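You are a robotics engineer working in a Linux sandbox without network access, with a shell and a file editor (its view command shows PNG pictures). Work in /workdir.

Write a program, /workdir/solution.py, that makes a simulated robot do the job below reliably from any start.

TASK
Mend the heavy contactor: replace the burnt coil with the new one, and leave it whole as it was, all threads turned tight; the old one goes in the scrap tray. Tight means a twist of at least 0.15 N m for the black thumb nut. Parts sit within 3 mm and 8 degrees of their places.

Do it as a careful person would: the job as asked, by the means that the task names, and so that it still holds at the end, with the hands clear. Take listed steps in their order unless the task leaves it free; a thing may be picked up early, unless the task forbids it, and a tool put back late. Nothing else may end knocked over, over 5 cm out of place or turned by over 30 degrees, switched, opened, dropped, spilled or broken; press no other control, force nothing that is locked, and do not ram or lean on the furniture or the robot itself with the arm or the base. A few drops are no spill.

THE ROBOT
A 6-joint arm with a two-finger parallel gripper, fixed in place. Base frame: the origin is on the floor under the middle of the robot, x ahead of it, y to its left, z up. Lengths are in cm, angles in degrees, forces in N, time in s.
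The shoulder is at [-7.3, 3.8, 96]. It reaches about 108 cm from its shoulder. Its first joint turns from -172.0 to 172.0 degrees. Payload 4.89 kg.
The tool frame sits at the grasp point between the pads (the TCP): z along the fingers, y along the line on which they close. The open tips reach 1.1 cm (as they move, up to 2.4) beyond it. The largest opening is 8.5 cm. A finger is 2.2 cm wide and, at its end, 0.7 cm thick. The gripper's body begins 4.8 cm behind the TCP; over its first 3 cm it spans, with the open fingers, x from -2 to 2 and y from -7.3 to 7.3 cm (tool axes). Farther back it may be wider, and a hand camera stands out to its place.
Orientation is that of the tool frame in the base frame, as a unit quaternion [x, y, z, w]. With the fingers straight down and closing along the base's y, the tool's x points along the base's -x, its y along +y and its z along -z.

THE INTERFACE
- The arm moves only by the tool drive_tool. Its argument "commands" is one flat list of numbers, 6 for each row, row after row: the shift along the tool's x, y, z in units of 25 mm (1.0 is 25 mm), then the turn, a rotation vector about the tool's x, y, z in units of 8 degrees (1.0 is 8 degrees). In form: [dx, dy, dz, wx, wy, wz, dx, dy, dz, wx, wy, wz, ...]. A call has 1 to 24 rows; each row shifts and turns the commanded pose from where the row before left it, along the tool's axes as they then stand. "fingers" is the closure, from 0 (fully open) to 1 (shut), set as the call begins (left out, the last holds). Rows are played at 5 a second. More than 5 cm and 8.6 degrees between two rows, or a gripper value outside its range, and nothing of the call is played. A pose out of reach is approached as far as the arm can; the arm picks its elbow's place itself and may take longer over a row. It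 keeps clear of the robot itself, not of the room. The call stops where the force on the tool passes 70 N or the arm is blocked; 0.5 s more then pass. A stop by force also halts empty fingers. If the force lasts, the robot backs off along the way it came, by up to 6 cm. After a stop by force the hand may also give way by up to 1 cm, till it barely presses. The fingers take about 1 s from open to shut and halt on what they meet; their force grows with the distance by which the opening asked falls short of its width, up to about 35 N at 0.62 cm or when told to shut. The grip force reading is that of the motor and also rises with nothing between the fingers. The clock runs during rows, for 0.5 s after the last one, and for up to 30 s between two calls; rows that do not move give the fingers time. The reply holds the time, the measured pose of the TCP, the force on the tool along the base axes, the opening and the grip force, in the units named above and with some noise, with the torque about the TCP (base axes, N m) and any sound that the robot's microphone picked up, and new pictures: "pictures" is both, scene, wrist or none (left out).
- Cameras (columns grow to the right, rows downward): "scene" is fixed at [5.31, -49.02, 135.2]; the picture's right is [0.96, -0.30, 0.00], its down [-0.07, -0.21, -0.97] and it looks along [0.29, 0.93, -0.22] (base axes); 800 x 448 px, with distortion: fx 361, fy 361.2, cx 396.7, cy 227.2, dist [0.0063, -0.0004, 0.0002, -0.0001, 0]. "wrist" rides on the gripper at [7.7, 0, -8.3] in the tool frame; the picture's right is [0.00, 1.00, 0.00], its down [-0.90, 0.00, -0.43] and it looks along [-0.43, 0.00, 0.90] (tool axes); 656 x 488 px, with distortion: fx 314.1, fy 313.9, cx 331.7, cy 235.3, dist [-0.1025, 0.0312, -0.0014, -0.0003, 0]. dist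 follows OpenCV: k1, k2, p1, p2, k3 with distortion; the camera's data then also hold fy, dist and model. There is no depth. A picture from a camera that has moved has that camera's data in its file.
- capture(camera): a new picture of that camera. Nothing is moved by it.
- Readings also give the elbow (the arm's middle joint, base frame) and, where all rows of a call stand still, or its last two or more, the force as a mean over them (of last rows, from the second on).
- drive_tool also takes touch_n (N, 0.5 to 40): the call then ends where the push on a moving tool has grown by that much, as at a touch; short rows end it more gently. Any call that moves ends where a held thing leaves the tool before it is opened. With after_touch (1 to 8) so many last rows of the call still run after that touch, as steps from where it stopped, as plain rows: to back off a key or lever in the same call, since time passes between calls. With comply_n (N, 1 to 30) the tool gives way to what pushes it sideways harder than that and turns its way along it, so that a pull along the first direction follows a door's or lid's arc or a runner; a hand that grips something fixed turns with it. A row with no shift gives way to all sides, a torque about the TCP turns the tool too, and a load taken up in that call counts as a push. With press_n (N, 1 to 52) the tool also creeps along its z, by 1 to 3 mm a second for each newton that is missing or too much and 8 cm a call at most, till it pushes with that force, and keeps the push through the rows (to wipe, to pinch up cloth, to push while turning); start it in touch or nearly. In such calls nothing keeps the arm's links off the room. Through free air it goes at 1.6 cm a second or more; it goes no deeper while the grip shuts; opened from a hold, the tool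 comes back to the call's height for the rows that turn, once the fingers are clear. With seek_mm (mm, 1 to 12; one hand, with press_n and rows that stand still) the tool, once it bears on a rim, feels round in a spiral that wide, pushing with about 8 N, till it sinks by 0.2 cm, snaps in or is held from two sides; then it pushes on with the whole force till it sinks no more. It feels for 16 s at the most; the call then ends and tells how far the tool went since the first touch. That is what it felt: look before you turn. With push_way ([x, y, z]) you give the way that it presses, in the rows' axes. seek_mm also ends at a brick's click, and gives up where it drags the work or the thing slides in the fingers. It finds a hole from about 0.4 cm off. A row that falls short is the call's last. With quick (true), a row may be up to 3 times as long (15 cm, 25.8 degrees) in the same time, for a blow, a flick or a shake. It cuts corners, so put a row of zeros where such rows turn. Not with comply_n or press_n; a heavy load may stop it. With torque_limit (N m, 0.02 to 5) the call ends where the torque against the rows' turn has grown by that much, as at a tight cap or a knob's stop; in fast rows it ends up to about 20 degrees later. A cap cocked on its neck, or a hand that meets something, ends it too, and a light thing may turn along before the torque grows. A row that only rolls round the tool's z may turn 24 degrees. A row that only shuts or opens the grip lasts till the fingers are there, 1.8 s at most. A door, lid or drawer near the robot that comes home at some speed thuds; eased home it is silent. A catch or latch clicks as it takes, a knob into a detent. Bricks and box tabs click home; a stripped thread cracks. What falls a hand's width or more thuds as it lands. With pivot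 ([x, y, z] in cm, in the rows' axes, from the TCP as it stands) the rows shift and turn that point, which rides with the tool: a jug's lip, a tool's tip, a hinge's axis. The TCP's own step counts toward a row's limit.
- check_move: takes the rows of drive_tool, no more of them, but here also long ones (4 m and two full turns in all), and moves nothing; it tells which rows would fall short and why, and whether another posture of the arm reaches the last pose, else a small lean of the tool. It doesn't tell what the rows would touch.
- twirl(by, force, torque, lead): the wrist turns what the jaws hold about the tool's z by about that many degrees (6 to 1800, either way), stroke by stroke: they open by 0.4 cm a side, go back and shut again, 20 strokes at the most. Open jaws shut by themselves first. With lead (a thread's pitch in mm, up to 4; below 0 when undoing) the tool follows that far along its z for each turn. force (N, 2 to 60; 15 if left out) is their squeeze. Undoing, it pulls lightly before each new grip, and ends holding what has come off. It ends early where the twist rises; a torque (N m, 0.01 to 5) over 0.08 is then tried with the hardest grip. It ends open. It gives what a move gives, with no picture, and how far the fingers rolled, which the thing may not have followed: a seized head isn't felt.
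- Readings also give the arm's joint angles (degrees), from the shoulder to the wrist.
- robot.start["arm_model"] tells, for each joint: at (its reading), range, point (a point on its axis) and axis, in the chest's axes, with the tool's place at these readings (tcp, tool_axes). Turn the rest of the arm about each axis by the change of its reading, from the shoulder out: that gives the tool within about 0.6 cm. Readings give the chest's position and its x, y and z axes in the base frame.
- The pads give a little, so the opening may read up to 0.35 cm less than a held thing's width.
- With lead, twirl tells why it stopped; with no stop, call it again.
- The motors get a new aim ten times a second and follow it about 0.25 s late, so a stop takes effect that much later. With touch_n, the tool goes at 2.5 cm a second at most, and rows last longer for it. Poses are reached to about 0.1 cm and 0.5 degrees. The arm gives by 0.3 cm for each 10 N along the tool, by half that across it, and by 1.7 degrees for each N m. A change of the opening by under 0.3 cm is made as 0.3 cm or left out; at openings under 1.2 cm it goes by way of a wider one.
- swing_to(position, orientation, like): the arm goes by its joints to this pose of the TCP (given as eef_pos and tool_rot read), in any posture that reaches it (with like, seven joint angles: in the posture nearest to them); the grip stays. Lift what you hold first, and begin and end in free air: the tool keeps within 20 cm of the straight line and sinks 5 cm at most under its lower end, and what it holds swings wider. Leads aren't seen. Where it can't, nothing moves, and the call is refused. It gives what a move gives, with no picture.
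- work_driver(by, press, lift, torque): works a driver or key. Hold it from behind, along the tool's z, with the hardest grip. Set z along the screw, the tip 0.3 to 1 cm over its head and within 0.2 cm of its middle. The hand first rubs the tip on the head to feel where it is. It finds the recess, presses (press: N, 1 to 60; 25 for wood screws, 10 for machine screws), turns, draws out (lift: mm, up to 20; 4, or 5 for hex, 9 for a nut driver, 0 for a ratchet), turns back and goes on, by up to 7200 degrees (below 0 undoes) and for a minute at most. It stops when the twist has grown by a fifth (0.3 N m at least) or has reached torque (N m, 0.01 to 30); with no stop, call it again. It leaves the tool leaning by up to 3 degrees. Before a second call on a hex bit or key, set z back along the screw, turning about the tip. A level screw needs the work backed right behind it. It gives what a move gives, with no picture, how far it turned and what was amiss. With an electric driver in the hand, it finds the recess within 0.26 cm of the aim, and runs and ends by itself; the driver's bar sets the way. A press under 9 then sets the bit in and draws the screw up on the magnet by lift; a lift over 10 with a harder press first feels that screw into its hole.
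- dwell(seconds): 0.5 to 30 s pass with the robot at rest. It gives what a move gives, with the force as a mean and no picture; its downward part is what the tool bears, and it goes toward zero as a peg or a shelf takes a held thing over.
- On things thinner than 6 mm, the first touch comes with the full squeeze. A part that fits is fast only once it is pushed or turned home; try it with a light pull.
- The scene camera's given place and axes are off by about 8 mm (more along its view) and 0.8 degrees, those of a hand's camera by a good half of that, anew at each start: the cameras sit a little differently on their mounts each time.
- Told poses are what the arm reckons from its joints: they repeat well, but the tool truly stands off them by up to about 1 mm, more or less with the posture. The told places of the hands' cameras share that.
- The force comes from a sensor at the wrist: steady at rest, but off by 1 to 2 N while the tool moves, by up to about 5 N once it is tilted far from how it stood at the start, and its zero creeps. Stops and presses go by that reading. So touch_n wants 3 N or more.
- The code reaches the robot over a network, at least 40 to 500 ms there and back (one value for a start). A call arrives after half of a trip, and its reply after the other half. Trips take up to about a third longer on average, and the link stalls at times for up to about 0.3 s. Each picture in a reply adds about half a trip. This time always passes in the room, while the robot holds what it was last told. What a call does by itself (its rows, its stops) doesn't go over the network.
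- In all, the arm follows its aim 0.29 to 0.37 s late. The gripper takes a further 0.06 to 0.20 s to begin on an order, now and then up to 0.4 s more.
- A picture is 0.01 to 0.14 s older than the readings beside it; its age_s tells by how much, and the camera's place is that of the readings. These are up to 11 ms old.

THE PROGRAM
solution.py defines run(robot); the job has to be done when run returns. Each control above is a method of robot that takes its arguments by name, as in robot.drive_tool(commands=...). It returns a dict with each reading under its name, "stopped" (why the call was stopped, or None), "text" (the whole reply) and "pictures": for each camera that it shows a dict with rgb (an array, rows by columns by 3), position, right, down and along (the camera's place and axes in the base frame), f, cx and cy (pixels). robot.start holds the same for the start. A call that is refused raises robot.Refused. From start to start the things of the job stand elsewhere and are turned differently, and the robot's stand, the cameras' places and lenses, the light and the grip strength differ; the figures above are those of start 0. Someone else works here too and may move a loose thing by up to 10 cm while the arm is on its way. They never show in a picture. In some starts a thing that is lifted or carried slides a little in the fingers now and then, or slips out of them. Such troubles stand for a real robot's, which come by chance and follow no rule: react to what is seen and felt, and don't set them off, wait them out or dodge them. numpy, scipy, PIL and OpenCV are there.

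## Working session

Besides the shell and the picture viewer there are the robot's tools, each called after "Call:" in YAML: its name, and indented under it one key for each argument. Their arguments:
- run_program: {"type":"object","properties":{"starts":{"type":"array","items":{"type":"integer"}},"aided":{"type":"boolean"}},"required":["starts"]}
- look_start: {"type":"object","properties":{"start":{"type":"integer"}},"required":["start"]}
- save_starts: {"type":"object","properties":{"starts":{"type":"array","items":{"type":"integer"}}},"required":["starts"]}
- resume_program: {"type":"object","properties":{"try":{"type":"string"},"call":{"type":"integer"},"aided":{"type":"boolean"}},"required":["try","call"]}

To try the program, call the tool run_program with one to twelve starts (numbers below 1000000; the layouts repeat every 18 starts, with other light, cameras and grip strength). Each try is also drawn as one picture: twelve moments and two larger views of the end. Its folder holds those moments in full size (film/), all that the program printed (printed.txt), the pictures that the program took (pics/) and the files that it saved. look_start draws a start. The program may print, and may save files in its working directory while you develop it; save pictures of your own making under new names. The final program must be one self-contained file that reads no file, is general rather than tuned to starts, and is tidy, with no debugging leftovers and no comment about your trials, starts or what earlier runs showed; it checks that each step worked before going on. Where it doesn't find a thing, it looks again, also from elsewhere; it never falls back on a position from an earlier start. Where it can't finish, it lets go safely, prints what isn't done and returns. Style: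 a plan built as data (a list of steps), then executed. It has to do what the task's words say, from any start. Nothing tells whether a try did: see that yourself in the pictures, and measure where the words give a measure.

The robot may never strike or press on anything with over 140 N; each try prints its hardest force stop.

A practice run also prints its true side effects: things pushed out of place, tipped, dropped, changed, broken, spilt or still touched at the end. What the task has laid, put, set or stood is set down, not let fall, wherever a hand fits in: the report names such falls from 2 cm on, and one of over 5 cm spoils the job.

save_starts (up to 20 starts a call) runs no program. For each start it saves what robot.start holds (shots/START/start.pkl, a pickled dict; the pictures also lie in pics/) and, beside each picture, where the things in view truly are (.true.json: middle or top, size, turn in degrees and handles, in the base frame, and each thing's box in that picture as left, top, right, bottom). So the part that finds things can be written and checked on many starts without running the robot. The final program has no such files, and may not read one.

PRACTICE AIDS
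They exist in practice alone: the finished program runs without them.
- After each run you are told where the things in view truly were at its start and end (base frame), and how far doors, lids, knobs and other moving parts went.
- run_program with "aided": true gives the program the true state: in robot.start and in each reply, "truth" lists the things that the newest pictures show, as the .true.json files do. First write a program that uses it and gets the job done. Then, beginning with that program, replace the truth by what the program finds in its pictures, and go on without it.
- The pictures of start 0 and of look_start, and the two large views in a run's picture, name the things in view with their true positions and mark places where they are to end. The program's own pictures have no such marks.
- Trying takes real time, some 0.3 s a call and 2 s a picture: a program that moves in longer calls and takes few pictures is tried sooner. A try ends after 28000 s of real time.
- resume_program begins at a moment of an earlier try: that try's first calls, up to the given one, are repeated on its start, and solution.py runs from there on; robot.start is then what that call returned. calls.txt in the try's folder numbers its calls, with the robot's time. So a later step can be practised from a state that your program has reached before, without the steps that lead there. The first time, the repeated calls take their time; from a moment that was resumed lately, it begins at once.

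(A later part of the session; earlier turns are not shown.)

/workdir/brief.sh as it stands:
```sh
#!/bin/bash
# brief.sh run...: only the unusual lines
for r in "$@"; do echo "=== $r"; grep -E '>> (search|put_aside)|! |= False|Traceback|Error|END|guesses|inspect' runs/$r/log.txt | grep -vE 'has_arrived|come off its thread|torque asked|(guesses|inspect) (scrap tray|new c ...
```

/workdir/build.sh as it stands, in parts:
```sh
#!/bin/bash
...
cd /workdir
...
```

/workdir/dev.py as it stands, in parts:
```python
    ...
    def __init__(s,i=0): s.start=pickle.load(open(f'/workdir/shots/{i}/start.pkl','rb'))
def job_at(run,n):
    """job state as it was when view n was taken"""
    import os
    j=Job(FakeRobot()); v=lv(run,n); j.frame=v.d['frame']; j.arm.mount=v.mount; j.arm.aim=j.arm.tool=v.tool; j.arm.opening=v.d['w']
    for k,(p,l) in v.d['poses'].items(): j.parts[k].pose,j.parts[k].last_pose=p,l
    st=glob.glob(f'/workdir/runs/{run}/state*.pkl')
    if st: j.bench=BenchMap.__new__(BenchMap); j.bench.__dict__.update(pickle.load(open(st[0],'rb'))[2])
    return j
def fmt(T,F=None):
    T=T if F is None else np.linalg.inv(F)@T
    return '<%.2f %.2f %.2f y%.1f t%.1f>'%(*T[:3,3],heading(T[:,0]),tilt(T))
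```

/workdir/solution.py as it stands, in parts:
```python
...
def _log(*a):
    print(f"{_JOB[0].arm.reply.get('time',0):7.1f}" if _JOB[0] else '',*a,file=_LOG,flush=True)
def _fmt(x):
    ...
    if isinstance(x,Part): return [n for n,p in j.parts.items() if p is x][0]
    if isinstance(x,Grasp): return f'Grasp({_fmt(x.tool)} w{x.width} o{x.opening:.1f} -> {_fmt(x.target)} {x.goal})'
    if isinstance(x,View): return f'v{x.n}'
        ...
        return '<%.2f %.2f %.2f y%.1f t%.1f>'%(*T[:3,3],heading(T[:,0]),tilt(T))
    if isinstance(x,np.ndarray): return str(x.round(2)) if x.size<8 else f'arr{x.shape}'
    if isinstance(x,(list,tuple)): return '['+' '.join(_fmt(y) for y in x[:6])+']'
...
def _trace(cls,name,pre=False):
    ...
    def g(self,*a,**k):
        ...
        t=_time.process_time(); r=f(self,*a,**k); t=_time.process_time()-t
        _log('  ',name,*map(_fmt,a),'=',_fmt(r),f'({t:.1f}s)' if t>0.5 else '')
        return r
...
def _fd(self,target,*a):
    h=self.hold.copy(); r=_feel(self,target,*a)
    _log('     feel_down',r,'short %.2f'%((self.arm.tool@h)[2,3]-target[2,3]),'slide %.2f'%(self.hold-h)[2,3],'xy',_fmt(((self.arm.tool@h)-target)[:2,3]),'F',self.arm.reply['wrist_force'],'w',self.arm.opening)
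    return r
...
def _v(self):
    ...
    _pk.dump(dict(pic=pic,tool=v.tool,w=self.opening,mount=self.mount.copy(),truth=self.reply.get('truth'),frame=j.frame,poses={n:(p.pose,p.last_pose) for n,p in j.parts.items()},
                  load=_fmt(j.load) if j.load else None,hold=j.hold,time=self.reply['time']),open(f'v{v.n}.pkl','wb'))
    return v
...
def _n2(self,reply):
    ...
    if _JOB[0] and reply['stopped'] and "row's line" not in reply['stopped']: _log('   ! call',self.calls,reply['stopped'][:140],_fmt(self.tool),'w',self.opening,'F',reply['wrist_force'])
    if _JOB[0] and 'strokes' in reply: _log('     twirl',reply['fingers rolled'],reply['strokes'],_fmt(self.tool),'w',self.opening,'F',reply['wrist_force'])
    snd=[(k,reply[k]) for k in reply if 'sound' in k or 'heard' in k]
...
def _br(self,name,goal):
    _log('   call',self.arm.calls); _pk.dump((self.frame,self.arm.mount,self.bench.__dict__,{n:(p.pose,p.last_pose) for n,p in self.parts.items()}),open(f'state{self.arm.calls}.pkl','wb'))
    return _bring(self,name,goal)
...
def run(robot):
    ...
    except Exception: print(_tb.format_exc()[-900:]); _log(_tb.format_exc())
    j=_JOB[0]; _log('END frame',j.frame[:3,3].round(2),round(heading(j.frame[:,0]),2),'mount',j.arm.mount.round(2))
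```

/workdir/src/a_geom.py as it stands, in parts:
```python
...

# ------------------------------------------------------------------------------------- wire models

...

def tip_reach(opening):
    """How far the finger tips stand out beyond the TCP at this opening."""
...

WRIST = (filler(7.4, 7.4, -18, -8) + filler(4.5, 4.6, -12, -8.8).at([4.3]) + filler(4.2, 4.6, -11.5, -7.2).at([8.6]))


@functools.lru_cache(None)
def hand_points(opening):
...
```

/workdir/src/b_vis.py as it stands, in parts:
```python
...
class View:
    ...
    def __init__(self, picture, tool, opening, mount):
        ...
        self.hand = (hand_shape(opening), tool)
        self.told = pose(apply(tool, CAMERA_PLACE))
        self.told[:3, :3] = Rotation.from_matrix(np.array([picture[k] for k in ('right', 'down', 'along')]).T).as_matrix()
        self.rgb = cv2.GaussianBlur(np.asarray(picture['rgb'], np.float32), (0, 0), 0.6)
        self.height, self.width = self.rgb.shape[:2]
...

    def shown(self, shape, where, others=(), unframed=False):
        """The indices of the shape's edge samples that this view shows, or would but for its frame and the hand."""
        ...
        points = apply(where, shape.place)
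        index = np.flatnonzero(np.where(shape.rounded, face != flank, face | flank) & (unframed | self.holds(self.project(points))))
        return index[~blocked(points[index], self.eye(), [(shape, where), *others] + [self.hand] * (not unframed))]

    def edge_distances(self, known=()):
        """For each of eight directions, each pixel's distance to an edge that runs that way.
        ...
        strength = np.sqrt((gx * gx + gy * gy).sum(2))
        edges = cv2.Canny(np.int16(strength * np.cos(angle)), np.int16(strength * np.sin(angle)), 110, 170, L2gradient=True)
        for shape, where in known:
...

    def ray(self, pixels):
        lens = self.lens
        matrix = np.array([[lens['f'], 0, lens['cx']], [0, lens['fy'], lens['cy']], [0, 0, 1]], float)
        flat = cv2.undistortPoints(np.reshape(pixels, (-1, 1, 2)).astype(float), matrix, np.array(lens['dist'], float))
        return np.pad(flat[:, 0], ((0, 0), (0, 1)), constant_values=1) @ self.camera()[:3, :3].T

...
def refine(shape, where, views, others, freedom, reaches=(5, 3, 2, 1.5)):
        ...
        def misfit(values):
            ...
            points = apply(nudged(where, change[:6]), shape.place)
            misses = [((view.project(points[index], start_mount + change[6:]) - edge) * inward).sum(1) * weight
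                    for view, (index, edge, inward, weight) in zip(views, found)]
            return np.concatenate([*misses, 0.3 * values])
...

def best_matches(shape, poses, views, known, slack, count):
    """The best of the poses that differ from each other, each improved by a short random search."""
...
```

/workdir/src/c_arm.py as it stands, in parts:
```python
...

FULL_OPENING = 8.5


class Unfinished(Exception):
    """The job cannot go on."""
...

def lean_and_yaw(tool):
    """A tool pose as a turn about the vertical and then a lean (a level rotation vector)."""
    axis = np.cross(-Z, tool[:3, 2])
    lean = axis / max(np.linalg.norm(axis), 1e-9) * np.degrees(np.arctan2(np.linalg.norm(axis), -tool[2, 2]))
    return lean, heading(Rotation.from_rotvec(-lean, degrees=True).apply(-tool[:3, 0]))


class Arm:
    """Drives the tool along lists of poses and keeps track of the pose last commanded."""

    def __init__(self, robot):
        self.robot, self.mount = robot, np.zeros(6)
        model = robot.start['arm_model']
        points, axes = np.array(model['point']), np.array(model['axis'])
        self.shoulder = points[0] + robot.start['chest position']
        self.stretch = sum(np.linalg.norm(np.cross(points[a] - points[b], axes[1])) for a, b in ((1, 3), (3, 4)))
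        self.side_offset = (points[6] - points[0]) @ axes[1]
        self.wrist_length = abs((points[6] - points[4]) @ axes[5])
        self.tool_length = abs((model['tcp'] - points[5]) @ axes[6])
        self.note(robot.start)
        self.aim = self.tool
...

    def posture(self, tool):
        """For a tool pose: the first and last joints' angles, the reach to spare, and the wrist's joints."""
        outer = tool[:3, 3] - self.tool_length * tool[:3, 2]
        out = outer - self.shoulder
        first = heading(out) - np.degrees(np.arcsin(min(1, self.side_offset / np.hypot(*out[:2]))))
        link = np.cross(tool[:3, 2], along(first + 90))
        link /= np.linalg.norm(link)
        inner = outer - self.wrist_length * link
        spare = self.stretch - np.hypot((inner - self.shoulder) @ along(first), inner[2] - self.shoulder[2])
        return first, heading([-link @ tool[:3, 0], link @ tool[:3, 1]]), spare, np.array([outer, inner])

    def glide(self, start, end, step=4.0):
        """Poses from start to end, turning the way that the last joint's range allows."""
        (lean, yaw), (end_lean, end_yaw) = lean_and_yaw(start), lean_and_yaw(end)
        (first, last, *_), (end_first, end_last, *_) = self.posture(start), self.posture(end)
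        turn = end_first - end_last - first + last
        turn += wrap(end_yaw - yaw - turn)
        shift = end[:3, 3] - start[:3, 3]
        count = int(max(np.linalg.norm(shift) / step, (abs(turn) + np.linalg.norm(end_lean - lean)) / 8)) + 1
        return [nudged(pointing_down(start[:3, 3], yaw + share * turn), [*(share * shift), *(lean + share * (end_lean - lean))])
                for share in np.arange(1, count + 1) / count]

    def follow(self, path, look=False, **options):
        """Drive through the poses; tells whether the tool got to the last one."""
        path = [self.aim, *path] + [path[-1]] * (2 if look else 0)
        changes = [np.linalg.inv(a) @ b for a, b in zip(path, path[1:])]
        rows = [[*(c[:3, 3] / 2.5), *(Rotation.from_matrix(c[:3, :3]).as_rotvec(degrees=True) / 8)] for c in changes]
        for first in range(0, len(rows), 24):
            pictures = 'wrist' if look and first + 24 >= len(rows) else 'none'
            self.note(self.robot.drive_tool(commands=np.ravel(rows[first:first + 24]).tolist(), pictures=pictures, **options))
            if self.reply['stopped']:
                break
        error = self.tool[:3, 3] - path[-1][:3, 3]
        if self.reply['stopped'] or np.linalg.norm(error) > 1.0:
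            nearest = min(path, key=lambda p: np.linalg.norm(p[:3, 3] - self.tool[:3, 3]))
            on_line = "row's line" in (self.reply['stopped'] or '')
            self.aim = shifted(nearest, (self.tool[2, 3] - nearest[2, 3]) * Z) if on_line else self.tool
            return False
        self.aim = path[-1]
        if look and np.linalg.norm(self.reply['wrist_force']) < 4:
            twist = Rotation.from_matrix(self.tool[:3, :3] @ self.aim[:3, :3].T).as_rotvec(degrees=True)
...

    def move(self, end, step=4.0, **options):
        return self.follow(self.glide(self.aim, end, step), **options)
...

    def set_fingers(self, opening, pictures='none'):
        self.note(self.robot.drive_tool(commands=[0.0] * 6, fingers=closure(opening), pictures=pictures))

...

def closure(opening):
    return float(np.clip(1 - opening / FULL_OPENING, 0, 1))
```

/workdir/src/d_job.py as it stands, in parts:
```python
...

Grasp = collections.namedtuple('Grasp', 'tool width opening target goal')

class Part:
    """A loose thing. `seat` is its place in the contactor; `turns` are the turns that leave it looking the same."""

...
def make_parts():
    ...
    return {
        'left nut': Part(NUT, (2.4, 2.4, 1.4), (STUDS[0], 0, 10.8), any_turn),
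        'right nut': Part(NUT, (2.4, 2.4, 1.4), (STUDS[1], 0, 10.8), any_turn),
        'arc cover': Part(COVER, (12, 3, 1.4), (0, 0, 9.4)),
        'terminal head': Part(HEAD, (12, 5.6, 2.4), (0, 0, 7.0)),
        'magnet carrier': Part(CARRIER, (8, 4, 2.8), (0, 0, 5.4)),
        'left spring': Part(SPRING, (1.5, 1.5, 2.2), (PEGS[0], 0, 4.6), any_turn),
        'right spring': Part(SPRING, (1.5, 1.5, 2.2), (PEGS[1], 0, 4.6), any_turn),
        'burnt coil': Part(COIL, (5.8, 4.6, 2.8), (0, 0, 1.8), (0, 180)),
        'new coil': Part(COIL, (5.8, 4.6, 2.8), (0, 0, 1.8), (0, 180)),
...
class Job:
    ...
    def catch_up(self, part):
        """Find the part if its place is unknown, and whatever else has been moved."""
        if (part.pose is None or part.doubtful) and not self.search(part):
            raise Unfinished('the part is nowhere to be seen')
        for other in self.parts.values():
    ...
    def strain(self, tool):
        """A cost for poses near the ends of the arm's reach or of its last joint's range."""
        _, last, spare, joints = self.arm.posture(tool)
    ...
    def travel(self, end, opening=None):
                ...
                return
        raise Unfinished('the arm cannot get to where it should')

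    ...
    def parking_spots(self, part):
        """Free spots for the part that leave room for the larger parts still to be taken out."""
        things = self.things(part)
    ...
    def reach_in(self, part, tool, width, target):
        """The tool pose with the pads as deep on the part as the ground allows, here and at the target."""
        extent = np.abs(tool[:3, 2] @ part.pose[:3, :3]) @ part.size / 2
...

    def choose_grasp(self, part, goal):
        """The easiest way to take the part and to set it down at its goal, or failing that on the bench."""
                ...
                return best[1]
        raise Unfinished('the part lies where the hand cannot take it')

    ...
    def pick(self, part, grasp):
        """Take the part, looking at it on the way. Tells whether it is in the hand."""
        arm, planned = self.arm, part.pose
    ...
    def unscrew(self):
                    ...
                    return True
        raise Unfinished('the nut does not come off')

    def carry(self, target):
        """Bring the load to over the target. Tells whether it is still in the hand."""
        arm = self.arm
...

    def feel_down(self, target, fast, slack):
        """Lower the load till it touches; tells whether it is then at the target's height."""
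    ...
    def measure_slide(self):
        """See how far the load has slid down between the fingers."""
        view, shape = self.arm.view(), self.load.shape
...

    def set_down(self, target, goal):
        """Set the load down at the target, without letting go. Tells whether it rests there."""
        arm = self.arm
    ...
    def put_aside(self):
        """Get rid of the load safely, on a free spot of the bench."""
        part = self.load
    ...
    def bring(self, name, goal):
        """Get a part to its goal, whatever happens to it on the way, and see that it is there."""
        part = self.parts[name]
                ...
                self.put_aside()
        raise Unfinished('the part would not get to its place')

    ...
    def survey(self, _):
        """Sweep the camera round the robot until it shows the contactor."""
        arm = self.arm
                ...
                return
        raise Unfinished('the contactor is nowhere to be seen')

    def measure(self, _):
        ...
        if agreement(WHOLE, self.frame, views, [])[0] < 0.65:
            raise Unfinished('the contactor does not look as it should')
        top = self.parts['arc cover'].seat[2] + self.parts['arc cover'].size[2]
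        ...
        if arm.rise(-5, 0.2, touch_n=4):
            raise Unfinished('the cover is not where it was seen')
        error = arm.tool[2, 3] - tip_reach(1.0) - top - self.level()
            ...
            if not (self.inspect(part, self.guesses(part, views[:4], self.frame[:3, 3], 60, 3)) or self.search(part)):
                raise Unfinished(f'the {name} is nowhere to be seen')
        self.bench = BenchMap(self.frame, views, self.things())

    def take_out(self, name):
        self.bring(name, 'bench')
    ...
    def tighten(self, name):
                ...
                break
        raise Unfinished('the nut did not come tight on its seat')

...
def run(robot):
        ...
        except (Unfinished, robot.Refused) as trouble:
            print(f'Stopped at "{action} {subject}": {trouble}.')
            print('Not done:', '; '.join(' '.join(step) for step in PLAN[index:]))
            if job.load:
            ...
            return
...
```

View /workdir/v.png

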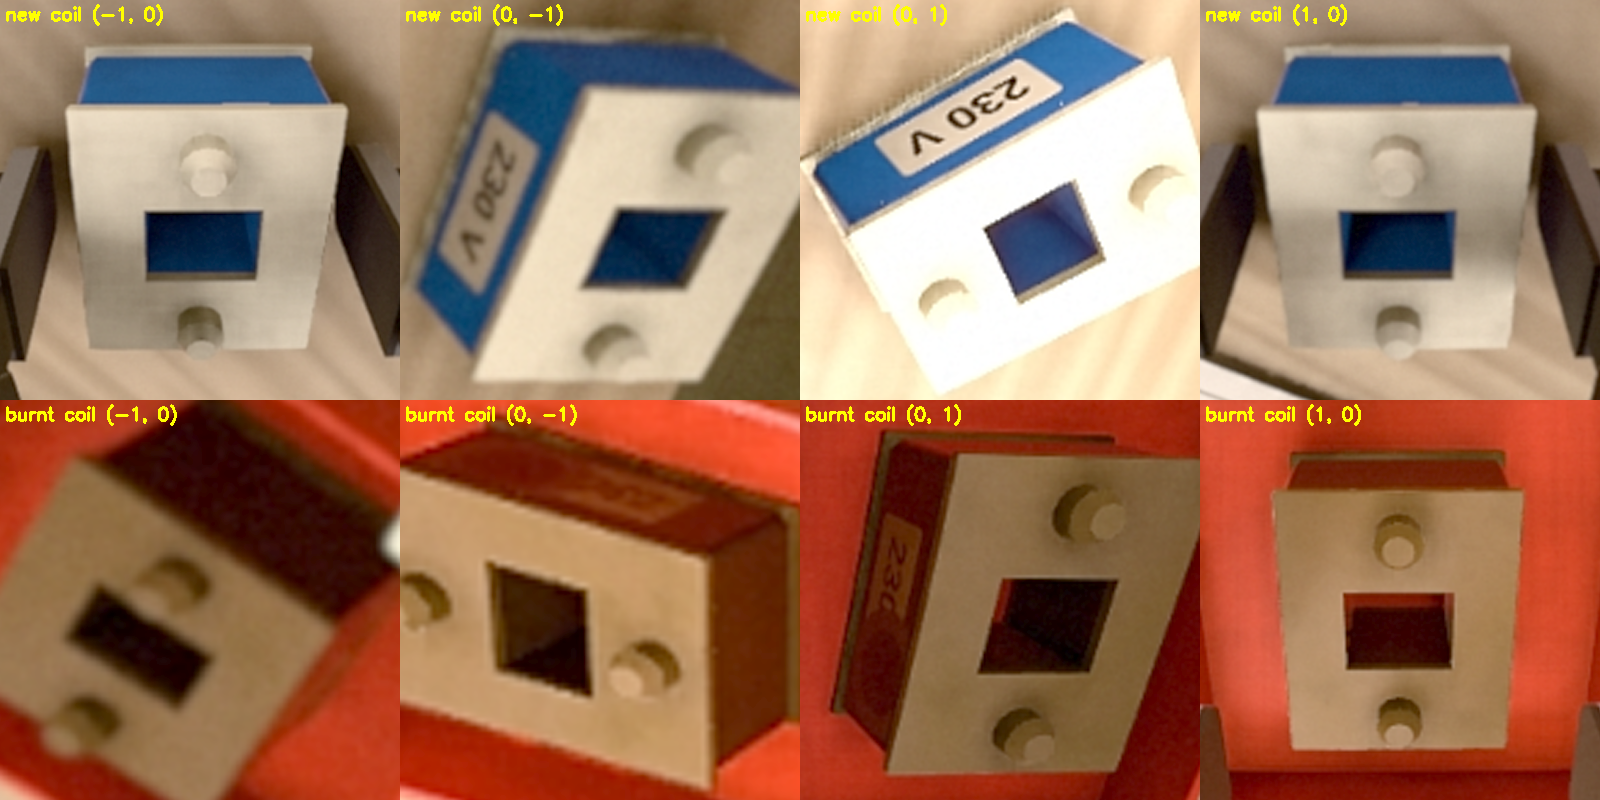

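```bash
cd /workdir && mkdir -p old && cp -r src old/src_v1 && python3 - <<'EOF'
s=open('src/a_geom.py').read()
a=s.index("# ------------------------------------------------------------------------------------- wire models")
s=s[:a]+'''def turn_onto(vector, goal):
    """The smallest turn, as a rotation vector, that brings one unit vector onto another."""
    axis = np.cross(vector, goal)
    sine = np.linalg.norm(axis)
    return axis / max(sine, 1e-9) * np.degrees(np.arctan2(sine, vector @ goal))


def angle_between(first, second):
    return float(np.degrees(np.arccos(np.clip(((first[:3, :3] * second[:3, :3]).sum() - 1) / 2, -1, 1))))


# ------------------------------------------------------------------------------------- wire models

EDGE_STEP = 0.2


class Shape:
    """Boxes (rows of middle and half size) that fill a thing, and samples along its edges.

    A sample has a place, a direction and the normals of the faces on its two sides. Its tone is
    +1 or -1 where the first face is known to be the brighter or the darker one. A faint sample
    shows only where it lies on the outline.
    """

    def __init__(self, boxes=(), samples=()):
        self.boxes = np.reshape(np.array(boxes, float), (-1, 6))
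        self.samples = np.reshape(np.array(samples, float), (-1, 14))
        self.place, self.way, self.face, self.flank = np.split(self.samples[:, :12], 4, axis=1)
        self.tone, self.faint = self.samples[:, 12], self.samples[:, 13] > 0

    def __add__(self, other):
        return Shape(np.vstack([self.boxes, other.boxes]), np.vstack([self.samples, other.samples]))

    def at(self, xs=(0,), ys=(0,), z=0):
        """Copies of the shape at all the given offsets."""
        offsets = grid(xs, ys, [z])
        return Shape([self.boxes + np.pad(offset, (0, 3)) for offset in offsets],
                     [self.samples + np.pad(offset, (0, 11)) for offset in offsets])

    def skin(self, step):
        """Points on the faces of the boxes, at most `step` apart."""
        points = []
        for box in self.boxes:
            lattice = grid(*[np.linspace(-1, 1, int(2 * half / step) + 2) for half in box[3:]])
            points.append(box[:3] + box[3:] * lattice[np.abs(lattice).max(1) == 1])
        return np.vstack(points)


def line(start, end, face, flank, tone=0, faint=False):
    start, step = np.array(start, float), np.subtract(end, start)
    length = np.linalg.norm(step)
    shares = np.linspace(0, 1, int(length / EDGE_STEP + 1.5))[1:-1]
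    return Shape(samples=[[*(start + share * step), *(step / length), *face, *flank, tone, faint] for share in shares])


def rectangle(length, width, z, up=1, tone=0, flat=True):
    ring = [np.array([sx * length / 2, up * sy * width / 2, z]) for sx, sy in ((1, -1), (1, 1), (-1, 1), (-1, -1))]
    sides = [line(a, b, up * Z, up * Z if flat else np.cross(b - a, up * Z) / np.linalg.norm(b - a), tone)
             for a, b in zip(ring, ring[1:] + ring[:1])]
    return sum(sides, Shape())


def circle(radius, z, up=1, tone=0, flat=True):
    count = max(10, int(2 * np.pi * radius / EDGE_STEP * 1.5))
    spokes = [along(360 * i / count) for i in range(count)]
    return Shape(samples=[[*(radius * spoke + z * Z), *np.cross(up * Z, spoke), *(up * Z),
                           *(up * Z if flat else spoke), tone, not flat] for spoke in spokes])


def filler(length, width, bottom, top):
    return Shape([[0, 0, (bottom + top) / 2, length / 2, width / 2, (top - bottom) / 2]])


def block(length, width, bottom, top, tone=0):
    uprights = [line([x, y, bottom], [x, y, top], np.sign(x) * X, np.sign(y) * Y)
                for x, y in grid((-length / 2, length / 2), (-width / 2, width / 2))]
    return sum(uprights, filler(length, width, bottom, top) + rectangle(length, width, top, 1, tone, False)
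               + rectangle(length, width, bottom, -1, 0, False))


def barrel(radius, bottom, top):
    sides = [line(radius * along(a) + bottom * Z, radius * along(a) + top * Z, along(a - 7.5), along(a + 7.5), 0, True)
             for a in range(0, 360, 15)]
    core = [filler(a * radius, b * radius, bottom, top) for a, b in ((1.9, 0.6), (1.4, 1.4), (0.6, 1.9))]
    return sum(sides + core, Shape())


def post(radius, bottom, top):
    return barrel(radius, bottom, top) + circle(radius, top, flat=False) + circle(radius, bottom, -1, flat=False)


STUDS, PEGS, POLES = (-5.1, 5.1), (-2.0, 2.0), (-2.6, 0.0, 2.6)

BASE = (block(15.5, 9.1, 0, 0.8) + circle(0.32, 0.8).at((-7.06, 7.06), (-3.82, 3.82))
        + block(11.95, 5.9, 0.8, 1.8) + block(1.82, 5.53, 1.8, 7).at((-5.07, 5.07))
        + (filler(0.58, 0.58, 1.8, 7) + rectangle(0.58, 0.58, 7)).at((-3.8, 3.8), (-2.45, 2.45))
        + filler(1.5, 1.9, 1.8, 4.4) + rectangle(1.25, 1.63, 4.54, tone=1)
        + (filler(0.8, 2, 1.8, 4.54) + rectangle(0.8, 2, 4.54, tone=1)).at((-3.54, 3.54))
        + barrel(0.28, 7, 12).at(STUDS))
COIL = (block(5.78, 4.58, 0, 0.2) + filler(5.6, 4.4, 0.2, 2.6) + block(5.78, 4.58, 2.6, 2.8)
        + rectangle(1.65, 2.05, 2.8, tone=-1) + rectangle(1.65, 2.05, 0, -1, -1) + filler(0.8, 0.8, 2.8, 3.5).at(PEGS))
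SPRING = (barrel(0.7, 0, 2.2) + circle(0.72, 2.16, tone=1) + circle(0.56, 2.16, tone=-1)
          + circle(0.72, 0.04, -1, 1) + circle(0.56, 0.04, -1, -1))
CARRIER = (block(7.85, 1.9, 0, 1.5) + block(7.95, 3.96, 1.5, 2.55, -1)
           + (filler(1.22, 3.6, 2.55, 2.8) + rectangle(1.22, 3.6, 2.8, tone=1)
              + circle(0.35, 2.92).at(ys=(-1.3, 1.3))).at(POLES))
HEAD = (block(11.95, 5.55, 0, 2.4, 1) + rectangle(1.75, 2.35, 2.4, tone=-1).at(POLES)
        + circle(0.43, 2.4, tone=-1).at(POLES, (-2.15, 2.15)) + circle(0.34, 2.4, tone=-1).at(STUDS))
COVER = (block(11.92, 2.92, 0, 1.4) + circle(0.33, 1.4, tone=-1).at(STUDS)
         + rectangle(0.17, 1.95, 1.4, tone=-1).at((-0.75, -0.25, 0.25, 0.75)).at(POLES))
NUT = post(0.7, 0, 0.42) + post(1.16, 0.42, 1.41) + circle(0.3, 1.41) + circle(0.3, 0, -1)
TRAY = (filler(11.9, 9.9, 0, 0.4) + filler(0.22, 9.9, 0, 2.55).at((-5.84, 5.84))
        + filler(11.9, 0.22, 0, 2.55).at(ys=(-4.85, 4.85))
        + Shape(samples=block(11.9, 9.92, 0, 2.55).samples) + rectangle(11.47, 9.48, 2.55))
WHOLE = BASE + COIL.at(z=1.8) + HEAD.at(z=7) + COVER.at(z=9.4) + NUT.at(STUDS, z=10.8)
WRIST = filler(7.4, 7.4, -20, -8) + filler(4.5, 4.6, -12, -8.8).at([4.3]) + filler(4.2, 4.6, -11.5, -7.2).at([8.6])


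'''+s[s.index("def tip_reach"):]
s=s.replace("WRIST = (filler(7.4, 7.4, -18, -8) + filler(4.5, 4.6, -12, -8.8).at([4.3]) + filler(4.2, 4.6, -11.5, -7.2).at([8.6]))\n\n\n","")
open('src/a_geom.py','w').write(s)

s=open('src/b_vis.py').read()
s=s.replace("shape.rounded","shape.faint")
s=s.replace('''        self.told = pose(apply(tool, CAMERA_PLACE))
        self.told[:3, :3] = Rotation.from_matrix(np.array([picture[k] for k in ('right', 'down', 'along')]).T).as_matrix()
''','''        axes = np.array([picture['right'], picture['down'], picture['along']]).T
        self.told = pose(apply(tool, CAMERA_PLACE))
        self.told[:3, :3] = Rotation.from_matrix(axes).as_matrix()
''')
a=s.index("    def shown("); b=s.index("    def edge_distances")
s=s[:a]+'''    def sees(self, points, things):
        return self.holds(self.project(points)) & ~blocked(points, self.eye(), [self.hand, *things])

    def facing(self, shape, where):
        """The indices of the shape's edge samples that are turned toward the camera."""
        sight = apply(np.linalg.inv(where), self.eye()) - shape.place
        face, flank = (sight * shape.face).sum(1) > 0, (sight * shape.flank).sum(1) > 0
        return np.flatnonzero(np.where(shape.faint, face != flank, face | flank))

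    def shown(self, shape, where, others):
        """The indices of the shape's edge samples that this view shows."""
        index = self.facing(shape, where)
        return index[self.sees(apply(where, shape.place[index]), [(shape, where), *others])]

'''+s[b:]
a=s.index("        edges = cv2.Canny"); b=s.index("    def ray(")
s=s[:a]+'''        slopes = np.int16(strength * np.cos(angle)), np.int16(strength * np.sin(angle))
        edges = cv2.Canny(*slopes, 110, 170, L2gradient=True)
        for shape, where in known:
            index = self.shown(shape, where, [thing for thing in known if thing[1] is not where])
            ends = shape.place[index] + np.multiply.outer([-EDGE_STEP, EDGE_STEP], shape.way[index])
            cv2.polylines(edges, np.int32(self.project(apply(where, ends)) + 0.5).swapaxes(0, 1).copy(), False, 0, 3)
        runs = [(edges > 0) & (np.abs(wrap(np.degrees(angle) - 22.5 * i, 180)) < 22) for i in range(8)]
        return np.array([cv2.distanceTransform(np.uint8(~run), cv2.DIST_L2, 3) for run in runs])

    def match(self, shape, poses, distances, slack):
        """How well the shape's edges match the picture's at each of the poses, to within `slack` cm."""
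        sight = np.einsum('pi,pij->pj', self.eye() - poses[:, :3, 3], poses[:, :3, :3])
        face, flank = (sight @ normal.T > (normal * shape.place).sum(1) for normal in (shape.face, shape.flank))
        pixels = self.project(apply(poses, shape.place))
        way = self.project(apply(poses, shape.place + 0.01 * shape.way)) - pixels
        counts = np.where(shape.faint, face != flank, face | flank) & self.holds(pixels)
        column, row = np.moveaxis(np.int32(pixels + 0.5) * counts[..., None], -1, 0)
        normal = np.int32(np.round(np.arctan2(way[..., 0], -way[..., 1]) * 8 / np.pi))
        reach = slack * self.lens['f'] / np.linalg.norm(sight, axis=1, keepdims=True)
        near, across = (np.exp(-(distances[(normal + k) % 8, row, column] / reach) ** 2) for k in (0, 4))
        return ((near - 0.4 * across) * counts).sum(1) / (counts.sum(1) + 0.06 * len(shape.place))

'''+s[b:]
s=s.replace('''        flat = cv2.undistortPoints(np.reshape(pixels, (-1, 1, 2)).astype(float), matrix, np.array(lens['dist'], float))
''','''        flat = cv2.undistortPoints(np.float64(pixels)[:, None], matrix, np.float64(lens['dist']))
''')
s=s.replace('''            misses = [((view.project(points[index], start_mount + change[6:]) - edge) * inward).sum(1) * weight
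                    for view''','''            misses = [((view.project(points[index], start_mount + change[6:]) - edge) * inward).sum(1) * weight
                      for view''')
a=s.index("def best_matches"); 
s=s[:a]+'''def shows_blue(points, views, things):
    """Whether a fair share of the points that the views show is blue."""
    colours = np.vstack([sample(view.rgb, view.project(points)[None])[0, view.sees(points, things)] for view in views])
    return (colours[:, 2] + 10 > 1.4 * (colours[:, 0] + 10)).sum() > 0.03 * len(colours)


class Matcher:
    """Rates poses of a shape by those edges in some views that the known things do not explain."""

    def __init__(self, shape, views, known):
        self.samples = np.random.default_rng(0).permutation(shape.samples)
        self.maps = [(view, view.edge_distances(known)) for view in views]

    def score(self, poses, slack, detail=240):
        shape = Shape(samples=self.samples[:detail])
        return np.concatenate([sum(view.match(shape, stack, distances, slack) for view, distances in self.maps)
                               for stack in np.array_split(poses, len(poses) // 500 + 1)])

    def best(self, poses, slack, count=1):
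        """The best of the poses that differ from each other."""
        if len(poses) > 8000:
            poses = poses[np.argsort(-self.score(poses, 1.3 * slack, 60))[:max(8000, len(poses) // 25)]]
        scores, chosen = self.score(poses, slack), []
        for _ in range(count):
            chosen.append(poses[scores.argmax()])
            change = np.abs(poses - chosen[-1])
            scores[(change[:, :3, 3].max(1) < 1.2) & (change[:, :3, :3].max((1, 2)) < 0.3)] = -9
        return chosen

    def improve(self, poses, length):
        """Each of the poses after a random search around it, shifted and turned in all ways."""
        random = np.random.default_rng(0)
        for slack in (0.4, 0.4, 0.3, 0.3, 0.2, 0.2, 0.14):
            changes = random.normal(size=(100, 6)) * np.linspace(0, slack, 100)[:, None]
            trials = np.array([nudged(where, changes * np.repeat([1, 8 + 60 / length], 3)) for where in poses])
            scores = self.score(trials.reshape(-1, 4, 4), slack).reshape(len(poses), -1)
            poses = trials[np.arange(len(poses)), scores.argmax(1)]
        return poses


def find_contactor(view):
    """The pose of the whole contactor in a picture from afar, or None. Its two nuts give the guesses."""
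    rays = view.ray(view.dark_spots(70))
    rays /= -rays[:, 2:]
    guesses = []
    for a, b in itertools.combinations(rays, 2):
        depth = (STUDS[1] - STUDS[0]) / np.linalg.norm(a - b)
        if 22 < depth < 48:
            guesses.append(pose(view.eye() + depth * (a + b) / 2 - 11.5 * Z, heading(a - b)))
    if not guesses:
        return None
    changes = grid(span(0.5, 0.5), span(0.5, 0.5), span(1.0, 1.0), [0], [0], span(3, 3))
    starts = Matcher(WHOLE, [view], []).best(np.concatenate([nudged(guess, changes) for guess in guesses]), 0.4, 6)
    fits = [refine(WHOLE, start, [view], [], [1, 1, 1, 0, 0, 4]) for start in starts]
    marks = [agreement(WHOLE, fit, [view], [])[0] for fit in fits]
    return fits[np.argmax(marks)] if max(marks) > 0.62 else None


def calibrate(rough, views):
    """The contactor's pose and the camera's mount, from views of it from all sides."""
    poses = nudged(rough, grid(span(2, 0.25), span(2, 0.25), span(1.5, 0.75), [0], [0], [0]))
    fits = [refine(WHOLE, Matcher(WHOLE, [view], []).best(poses, 0.25)[0], [view], [], [1, 1, 1, 0, 0, 2])
            for view in views]
    system = np.vstack([np.hstack([np.eye(3), -view.told[:3, :3]]) for view in views] + [0.05 * np.eye(6)[3:]])
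    solved = np.linalg.lstsq(system, np.concatenate([fit[:3, 3] for fit in fits] + [np.zeros(3)]), rcond=None)[0]
    views[0].mount[:3] += solved[3:]
    where = shifted(fits[0], solved[:3] - fits[0][:3, 3])
    return refine(WHOLE, where, views, [], [1, 1, 0, 0, 0, 2] + [0.5] * 6, (6, 4, 3, 2, 1.5))


class BenchMap:
    """Maps of the bench top around the contactor, laid out in the contactor's frame."""

    CELL, CORNER, COUNT = 0.5, np.array([-50.0, -28.0]), (201, 113)

    def __init__(self, frame):
        self.frame = frame
        self.cells = np.pad(self.CORNER + self.CELL * grid(*map(range, self.COUNT)), ((0, 0), (0, 1)))
        self.to_rim = np.zeros(self.COUNT, np.float32)
        self.backdrop = np.zeros(self.COUNT, np.float32)

    def learn(self, views, things):
        """See how far each cell is from the rim of the bare wood. Whatever stands behind that, such as
        the leaflet, counts as a steep slope."""
        points = apply(self.frame, self.cells)
        gap = gaps(points + 0.3 * Z, things)
        bare = gap < 2
        for view in views:
            shown = view.sees(points, things)
            colour = np.log(sample(cv2.GaussianBlur(view.rgb, (0, 0), 1.5), view.project(points)[None])[0] + 8)
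            red, green, blue = (colour - np.median(colour[shown & (gap > 2) & (gap < 5)], axis=0)).T
            bare |= shown & (abs(red - green) < 0.06) & (abs(green - blue - 0.03) < 0.09) & (abs(green + 0.15) < 0.5)
        self.to_rim = self.depth_within(bare)
        standing = np.uint8(~bare & (self.cells[:, 1] > 5)).reshape(self.COUNT)
        standing = cv2.morphologyEx(standing, cv2.MORPH_OPEN, np.ones((8, 8)))
        self.backdrop = np.clip(self.depth_within(standing) / 0.15, 0, 28)

    def depth_within(self, mask):
        mask = np.uint8(mask).reshape(self.COUNT)
        inside, outside = (cv2.distanceTransform(part, cv2.DIST_L2, 5) for part in (mask, 1 - mask))
        return self.CELL * (inside - outside)

    def heights(self, things):
        """A map of how high the things stand over the bench."""
        signs, back = grid(*[(-1, 1)] * 3), np.linalg.inv(self.frame)
        boxes = [apply(back @ where, box[:3] + signs * box[3:]) for shape, where in things for box in shape.boxes]
        layer = np.zeros(self.COUNT, np.float32)
        for corners in sorted(boxes, key=lambda corners: corners[:, 2].max()):
            outline = np.int32(np.round((corners[:, :2] - self.CORNER) / self.CELL))
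            cv2.fillConvexPoly(layer, cv2.convexHull(outline[:, ::-1].copy()), float(corners[:, 2].max()))
        return layer

    def read(self, layer, points):
        """A layer's values under points given in the base frame."""
        local = (points - self.frame[:3, 3]) @ self.frame[:3, :2]
        index = np.clip(np.int32((local - self.CORNER) / self.CELL + 0.5), 0, np.array(self.COUNT) - 1)
        return np.reshape(layer, self.COUNT)[index[..., 0], index[..., 1]]

    def lift_needed(self, layer, points):
        """How far each set of points has to rise to lie on the layer; below 0 if it is above it."""
        return (self.read(layer, points) + self.frame[2, 3] - points[..., 2]).max(-1)


'''
open('src/b_vis.py','w').write(s)

s=open('src/c_arm.py').read()
a=s.index("def lean_and_yaw"); b=s.index("class Arm")
s=s[:a]+'''def lean_and_yaw(tool):
    """A tool pose as a turn about the vertical and then a lean (a level rotation vector)."""
    lean = turn_onto(-Z, tool[:3, 2])
    return lean, heading(Rotation.from_rotvec(-lean, degrees=True).apply(-tool[:3, 0]))


def closure(opening):
    return float(np.clip(1 - opening / FULL_OPENING, 0, 1))


def thinned(path, step):
    """The fewest of the poses, the last among them, that lie at most `step` and 8 degrees apart."""
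    kept = [path[0]]
    for before, tool in zip(path, path[1:]):
        if np.linalg.norm(tool[:3, 3] - kept[-1][:3, 3]) > step or angle_between(tool, kept[-1]) > 8.2:
            kept.append(before)
    return kept + [path[-1]]


'''+s[b:]
a=s.index("    def posture("); b=s.index("    def move(")
s=s[:a]+'''    def posture(self, tool):
        """For a tool pose: the first and last joints' angles, the reach to spare, and the wrist's three joints."""
        outer = tool[:3, 3] - self.tool_length * tool[:3, 2]
        out = outer - self.shoulder
        first = heading(out) - np.degrees(np.arcsin(min(1, self.side_offset / np.hypot(*out[:2]))))
        link = np.cross(tool[:3, 2], along(first + 90))
        link /= np.linalg.norm(link)
        inner = outer - self.wrist_length * link
        spare = self.stretch - np.hypot((inner - self.shoulder) @ along(first), inner[2] - self.shoulder[2])
        joints = np.array([outer, inner, inner - self.side_offset * along(first + 90)])
        return Posture(first, heading([-link @ tool[:3, 0], link @ tool[:3, 1]]), spare, joints)

    def glide(self, start, end, step=4.0, turn_step=8.0):
        """Poses from start to end, turning the way that the last joint's range allows."""
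        (lean, yaw), (end_lean, end_yaw) = lean_and_yaw(start), lean_and_yaw(end)
        before, after = self.posture(start), self.posture(end)
        turn = after.first - after.last - before.first + before.last
        turn += wrap(end_yaw - yaw - turn)
        shift, tip = end[:3, 3] - start[:3, 3], end_lean - lean
        count = int(max(np.linalg.norm(shift) / step, (abs(turn) + np.linalg.norm(tip)) / turn_step)) + 1
        shares = np.arange(1, count + 1)[:, None] / count
        turned = nudged(pointing_down(start[:3, 3], yaw), shares * [*shift, 0, 0, turn])
        return list(nudged(turned, np.pad(lean + shares * tip, ((0, 0), (3, 0)))))

    def follow(self, path, look=False, **options):
        """Drive through the poses; tells whether the tool got to the last one."""
        path = [self.aim, *path] + [path[-1]] * (2 if look else 0)
        changes = [np.linalg.inv(a) @ b for a, b in zip(path, path[1:])]
        rows = [[*(c[:3, 3] / 2.5), *(Rotation.from_matrix(c[:3, :3]).as_rotvec(degrees=True) / 8)] for c in changes]
        for first in range(0, len(rows), 24):
            pictures = 'wrist' if look and first + 24 >= len(rows) else 'none'
            commands = np.ravel(rows[first:first + 24]).tolist()
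            self.note(self.robot.drive_tool(commands=commands, pictures=pictures, **options))
            if self.reply['stopped']:
                break
        error = self.tool[:3, 3] - path[-1][:3, 3]
        if self.reply['stopped'] or np.linalg.norm(error) > 1.0 or angle_between(self.tool, path[-1]) > 5:
            self.aim = self.tool
            if "row's line" in (self.reply['stopped'] or ''):
                way = path[-1][:3, 3] - path[len(path) // 2][:3, 3]
                self.aim = shifted(path[-1], way * (way @ error) / max(way @ way, 1e-9))
            return False
        self.aim = path[-1]
        if look and np.linalg.norm(self.reply['wrist_force']) < 4:
            twist = Rotation.from_matrix(self.tool[:3, :3] @ self.aim[:3, :3].T).as_rotvec(degrees=True)
            self.aim = nudged(self.aim, 0.2 * np.concatenate([error, twist]))
        return True

'''+s[b:]
s=s.replace('''    def set_fingers(self, opening, pictures='none'):
        self.note(self.robot.drive_tool(commands=[0.0] * 6, fingers=closure(opening), pictures=pictures))''','''    def set_fingers(self, opening):
        self.note(self.robot.drive_tool(commands=[0.0] * 6, fingers=closure(opening)))''')
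s=s[:s.rindex("\n\ndef closure")]+"\n\n"
s=s.replace("FULL_OPENING = 8.5\n","FULL_OPENING = 8.5\n\nPosture = collections.namedtuple('Posture', 'first last spare joints')\n")
open('src/c_arm.py','w').write(s)
EOF
sed -n 1,30p src/c_arm.py | head -12; tail -12 src/c_arm.py; grep -h -o "stopped in row.*row's line[^;]*;*.\{0,80\}" -r runs/005_start16/printed.txt runs/006_start16/printed.txt 2>/dev/null | head -2
```

```text
# --------------------------------------------------------------------------------------------- arm

FULL_OPENING = 8.5

Posture = collections.namedtuple('Posture', 'first last spare joints')


class Unfinished(Exception):
    """The job cannot go on."""


def pointing_down(place, yaw, pitch=0.0):

    def twirl(self, **options):
        self.note(self.robot.twirl(**options))
        self.aim = self.tool

    def view(self):
        """The view that came with the last reply, or else a new one."""
        if 'wrist' not in (self.reply.get('pictures') or {}):
            self.note(self.robot.drive_tool(commands=[0.0] * 6, pictures='wrist'))
        return View(self.reply['pictures']['wrist'], self.tool, self.opening, self.mount)


stopped in row 6: the force on the tool changed by as much as was asked; the commanded pose now lies on the row's line, as far along as the tool got [('stopped in row 6', "the force on the tool changed by as much as was asked; the commanded pose now lies on the row's line, as far along as the tool got")]
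stopped in row 7: the force on the tool changed by as much as was asked; the commanded pose now lies on the row's line, as far along as the tool got [('stopped in row 7', "the force on the tool changed by as much as was asked; the commanded pose now lies on the row's line, as far along as the tool got")]
```

```bash
cd /workdir && python3 - <<'EOF'
s=open('src/c_arm.py').read()
s=s.replace('''            self.aim = self.tool
            if "row's line" in (self.reply['stopped'] or ''):
                way = path[-1][:3, 3] - path[len(path) // 2][:3, 3]
                self.aim = shifted(path[-1], way * (way @ error) / max(way @ way, 1e-9))
            return False
''','''            on_path = "row's line" in (self.reply['stopped'] or '')
            self.aim = nearest_on(path, self.tool[:3, 3]) if on_path else self.tool
            return False
''')
s=s.replace('''class Arm:''','''def nearest_on(path, place):
    """The pose along the path that lies nearest to the place."""
    between = [shifted(a, share * (b - a)[:3, 3]) for a, b in zip(path, path[1:]) for share in np.linspace(0, 1, 26)]
    return min(between, key=lambda tool: np.linalg.norm(tool[:3, 3] - place))


class Arm:''')
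open('src/c_arm.py','w').write(s)
EOF
git -C /workdir init -q 2>/dev/null; rm -rf /workdir/.git; rm src/d_job.py
cat > src/d_world.py <<'EOF'
# ------------------------------------------------------------------------------------------- parts

NUT_START = 0.6         # how far above its seat a nut rests on the start of the thread
TRAY_FLOOR = 0.4
SEEN = 0.55             # share of a model's edges that must be found in a picture

# Ways in which a part can lie on the bench, as (pitch, roll).
UPRIGHT = [(0, 0)]
ANY_FACE = UPRIGHT + [(0, 180), (0, 90), (0, -90), (90, 0), (-90, 0)]


class Part:
    """A loose thing. `seat` is its place in the contactor; `turns` leave it looking the same."""

    def __init__(self, shape, size, seat=None, turns=(0,), attitudes=ANY_FACE, blue=None):
        self.shape, self.size, self.seat = shape, np.array(size), seat
        self.turns, self.attitudes, self.blue = turns, attitudes, blue
        self.round = len(turns) > 2
        self.skin = shape.skin(0.7)
        self.pose = self.last_pose = None
        self.doubtful = False

    def middle(self, where):
        return apply(where, self.size[2] / 2 * Z)

    def bottom(self, where):
        return apply(where, self.skin)[:, 2].min()

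    def spins(self, where):
        """Whether a turn about the vertical leaves the part looking the same."""
        return self.round and abs(where[2, 2]) > 0.97

    def placed(self, where):
        self.pose, self.doubtful = where, False
        self.last_pose = self.last_pose if where is None else where


def make_parts():
    any_turn = range(0, 360, 45)
    return {
        'left nut': Part(NUT, (2.4, 2.4, 1.4), (STUDS[0], 0, 10.8), any_turn, ANY_FACE[:4]),
        'right nut': Part(NUT, (2.4, 2.4, 1.4), (STUDS[1], 0, 10.8), any_turn, ANY_FACE[:4]),
        'arc cover': Part(COVER, (12, 3, 1.4), (0, 0, 9.4)),
        'terminal head': Part(HEAD, (12, 5.6, 2.4), (0, 0, 7.0)),
        'magnet carrier': Part(CARRIER, (8, 4, 2.8), (0, 0, 5.4), attitudes=ANY_FACE + [(0, 55), (0, -55)]),
        'left spring': Part(SPRING, (1.5, 1.5, 2.2), (PEGS[0], 0, 4.6), any_turn, UPRIGHT + [(0, 90)]),
        'right spring': Part(SPRING, (1.5, 1.5, 2.2), (PEGS[1], 0, 4.6), any_turn, UPRIGHT + [(0, 90)]),
        'burnt coil': Part(COIL, (5.8, 4.6, 2.8), (0, 0, 1.8), (0, 180), blue=False),
        'new coil': Part(COIL, (5.8, 4.6, 2.8), (0, 0, 1.8), (0, 180), blue=True),
        'scrap tray': Part(TRAY, (12, 10, 2.6), None, (0, 180), UPRIGHT),
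    }


class World:
    """What is known of the contactor, the bench and the parts, and how pictures add to it."""

    def __init__(self):
        self.parts = make_parts()
        self.tray = self.parts['scrap tray']
        self.frame = self.bench = None

    def things(self, *but):
        placed = [part for part in self.parts.values() if part.pose is not None and part not in but]
        return [(BASE, self.frame)] + [(part.shape, part.pose) for part in placed]

    def level(self):
        return self.frame[2, 3]

    def over(self, place, yaw):
        return self.frame @ pointing_down(place, yaw)

    def seat(self, part):
        return self.frame @ pose(part.seat)

    def is_seated(self, part, where):
        if part.seat is None or where is None:
            return False
        error = np.linalg.inv(self.seat(part)) @ where
        rise = 0.25 + (NUT_START if part.shape is NUT else 0)
        return (np.hypot(*error[:2, 3]) < 0.3 and -0.3 < error[2, 3] < rise and tilt(error) < 6
                and (part.round or abs(wrap(heading(error[:, 0]), 180)) < 6))

    def has_arrived(self, part, goal):
        if goal == 'seat' or part.pose is None:
            return self.is_seated(part, part.pose)
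        height, skin = part.bottom(part.pose) - self.level(), apply(part.pose, part.skin)
        if goal == 'tray':
            inside = np.abs(apply(np.linalg.inv(self.tray.pose), skin)[:, :2]) < self.tray.size[:2] / 2
            return inside.all() and height < TRAY_FLOOR + 0.4 and tilt(part.pose) < 8
        return tilt(part.pose) < 5 and height < 0.25 and gaps(skin, self.things(part)).min() > 0.9

    def review(self, view, held):
        """Mark as doubtful the parts that the view should show but does not."""
        for part in self.parts.values():
            if part.pose is not None and np.linalg.norm(part.pose[:3, 3] - view.eye()) < 32:
                share, count = agreement(part.shape, part.pose, [view], self.things(part) + held)
                part.doubtful |= share < 0.25 and count > 0.6 * len(view.facing(part.shape, part.pose))

    def fit_level(self, part, guess, views, reach):
        """The part's best pose near the guess, at the same height and tilt, and its share of edges found."""
        others, turn = self.things(part), 0 if part.spins(guess) else 1
        poses = nudged(guess, grid(span(reach, 0.15), span(reach, 0.15), [0], [0], [0], span(turn * 6 * reach, 2)))
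        fits = [refine(part.shape, start, views, others, [0.3, 0.3, 0, 0, 0, 2 * turn], (4, 2.5, 1.5))
                for start in [guess] + Matcher(part.shape, views, others).best(poses, 0.15)]
        return max(((fit, agreement(part.shape, fit, views, others)[0]) for fit in fits), key=lambda pair: pair[1])

    def confirm(self, part, view, guess, reach, enough=SEEN):
        """Take the part's pose from the view if it is near the guess; tells whether it is."""
        where, share = self.fit_level(part, guess, [view], reach)
        part.placed(where if share > enough else None)
        return share > enough

    def let_down(self, part, poses, ground):
        """The poses moved up or down until the part lies on the ground."""
        points = np.random.default_rng(0).permutation(part.skin)[:100]
        points = np.vstack([points, part.shape.skin(99)[:24]])
        poses[:, 2, 3] += np.concatenate([self.bench.lift_needed(ground, apply(stack, points))
                                          for stack in np.array_split(poses, len(poses) // 2000 + 1)])
        return poses

    def candidates(self, part, centre, radius, attitudes):
        """Poses in which the part could lie around the centre: flat on a face, or askew on other things."""
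        heights = self.bench.heights(self.things(part))
        ground = cv2.morphologyEx(heights, cv2.MORPH_OPEN, np.ones((3, 3)))
        cells = apply(self.frame, self.bench.cells)
        wanted = np.linalg.norm((cells - centre)[:, :2], axis=1) < radius
        cells = cells[wanted & (part.round | (self.bench.cells % 1 == 0).all(1))]
        turned = [pose(yaw=yaw) @ pose((0, 0, 0), 0, *attitude) for attitude in attitudes
                  for yaw in ([0] if part.spins(pose((0, 0, 0), 0, *attitude)) else np.arange(0, 180, 7.5 * (1 + part.round)))]
        poses = np.tile(turned, (len(cells), 1, 1))
        poses[:, :3, 3] = np.repeat(cells, len(turned), axis=0)
        poses = [self.let_down(part, poses, ground)]
        cells = cells[self.bench.read(cv2.dilate(heights, np.ones((2 * int(part.size[0]) + 1,) * 2)), cells) > 0]
        if len(attitudes) > 1 and len(cells):
            random, count = np.random.default_rng(0), int(np.clip(60 * len(cells), 8000, 20000))
            for layer, spread in itertools.product((ground, heights), (15, 90)):
                places = random.choice(cells, count) + random.uniform(-0.5, 0.5, (count, 3))
                changes = np.hstack([places, random.normal(0, spread, (count, 3)) * [1, 1, 1.5]])
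                poses.append(self.let_down(part, nudged(pose(yaw=heading(self.frame[:, 0])), changes), layer))
        return np.concatenate(poses)

    def settled(self, part, where):
        """The pose of rest that this one comes close to, on the part's seat or flat on something, or None."""
        if part.shape is SPRING and tilt(where) > 90:
            where = where @ pose(part.size[2] * Z, roll=180)
        up = where[2, :3]
        if part.round and abs(up[2]) < 0.7:
            upward = up * [1, 1, 0] / np.hypot(*up[:2])
        else:
            upward = np.sign(up) * (np.abs(up) == np.abs(up).max())
        turn = turn_onto(where[:3, :3] @ upward, Z)
        flat = nudged(where, [0, 0, 0, *turn])
        flat = shifted(flat, part.middle(where) - part.middle(flat))
        levels = [0, TRAY_FLOOR, 0.8] + ([part.seat[2]] if part.seat else [])
        drop = min((part.bottom(flat) - self.level() - level for level in levels), key=abs)
        return shifted(flat, -drop * Z) if np.linalg.norm(turn) < 2 + 24 / part.size[0] and abs(drop) < 0.3 else None

    def is_plausible(self, part, where, views):
        """Whether the part can be there: borne by something, not mistaken for its twin, of the right colour."""
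        others, skin = self.things(part), apply(where, part.skin)
        height = skin[:, 2].min() - self.level()
        twins = [part.middle(other) for shape, other in others if shape is part.shape]
        return (height > -0.3 and min(height, gaps(skin, others).min()) < 0.35
                and all(np.linalg.norm(twin - part.middle(where)) > 0.8 * part.size.min() for twin in twins)
                and part.blue in (None, shows_blue(skin, views, others + [(part.shape, where)])))

    def locate(self, part, views, centre, radius, attitudes):
        """The likeliest poses of the part around the centre, each with its share of edges found, best first."""
        others = self.things(part)
        matcher = Matcher(part.shape, views, others)
        starts = matcher.best(self.candidates(part, centre, radius, attitudes), 0.3 if part.round else 0.5, 24)
        improved = matcher.improve(starts, part.size[0])
        starts = matcher.best(improved, 0.14, 6) + starts[:2] + [part.last_pose] * (part.last_pose is not None)
        if len(attitudes) > 1:
            starts += [start @ pose(part.size[2] * Z, roll=180) for start in starts[:2]]
        rated = []
        for start in starts:
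            fits = [refine(part.shape, start, views, others, [0.3] * 3 + [5] * 3, (4, 2.5, 1.5))]
            flat = self.settled(part, fits[0])
            if flat is not None:
                turn = 0 if part.spins(flat) else 2
                fits.append(refine(part.shape, flat, views, others, [0.3, 0.3, 0, 0, 0, turn], (3, 1.5)))
            for fit, bonus in zip(fits, (0, 0.07)):
                share, count = agreement(part.shape, fit, views, others)
                if count > 15 * len(views) and share > 0.3 and self.is_plausible(part, fit, views):
                    rated.append(((share + bonus - 0.3) * np.sqrt(count), fit, share))
        return [(fit, share) for _, fit, share in sorted(rated, key=lambda entry: -entry[0])]


EOF
cat > src/e_plan.py <<'EOF'
# ---------------------------------------------------------------------------------------- planning

TRAVEL_HEIGHT = 14.0    # of the empty hand over the bench, clear of the studs
CARRY_HEIGHT = 4.0      # of a carried part over the bench, clear of other loose parts
APPROACH = 5.5          # distance from which the hand looks at a part before it takes it
FORBIDDEN = 100.0       # cost of what cannot be done
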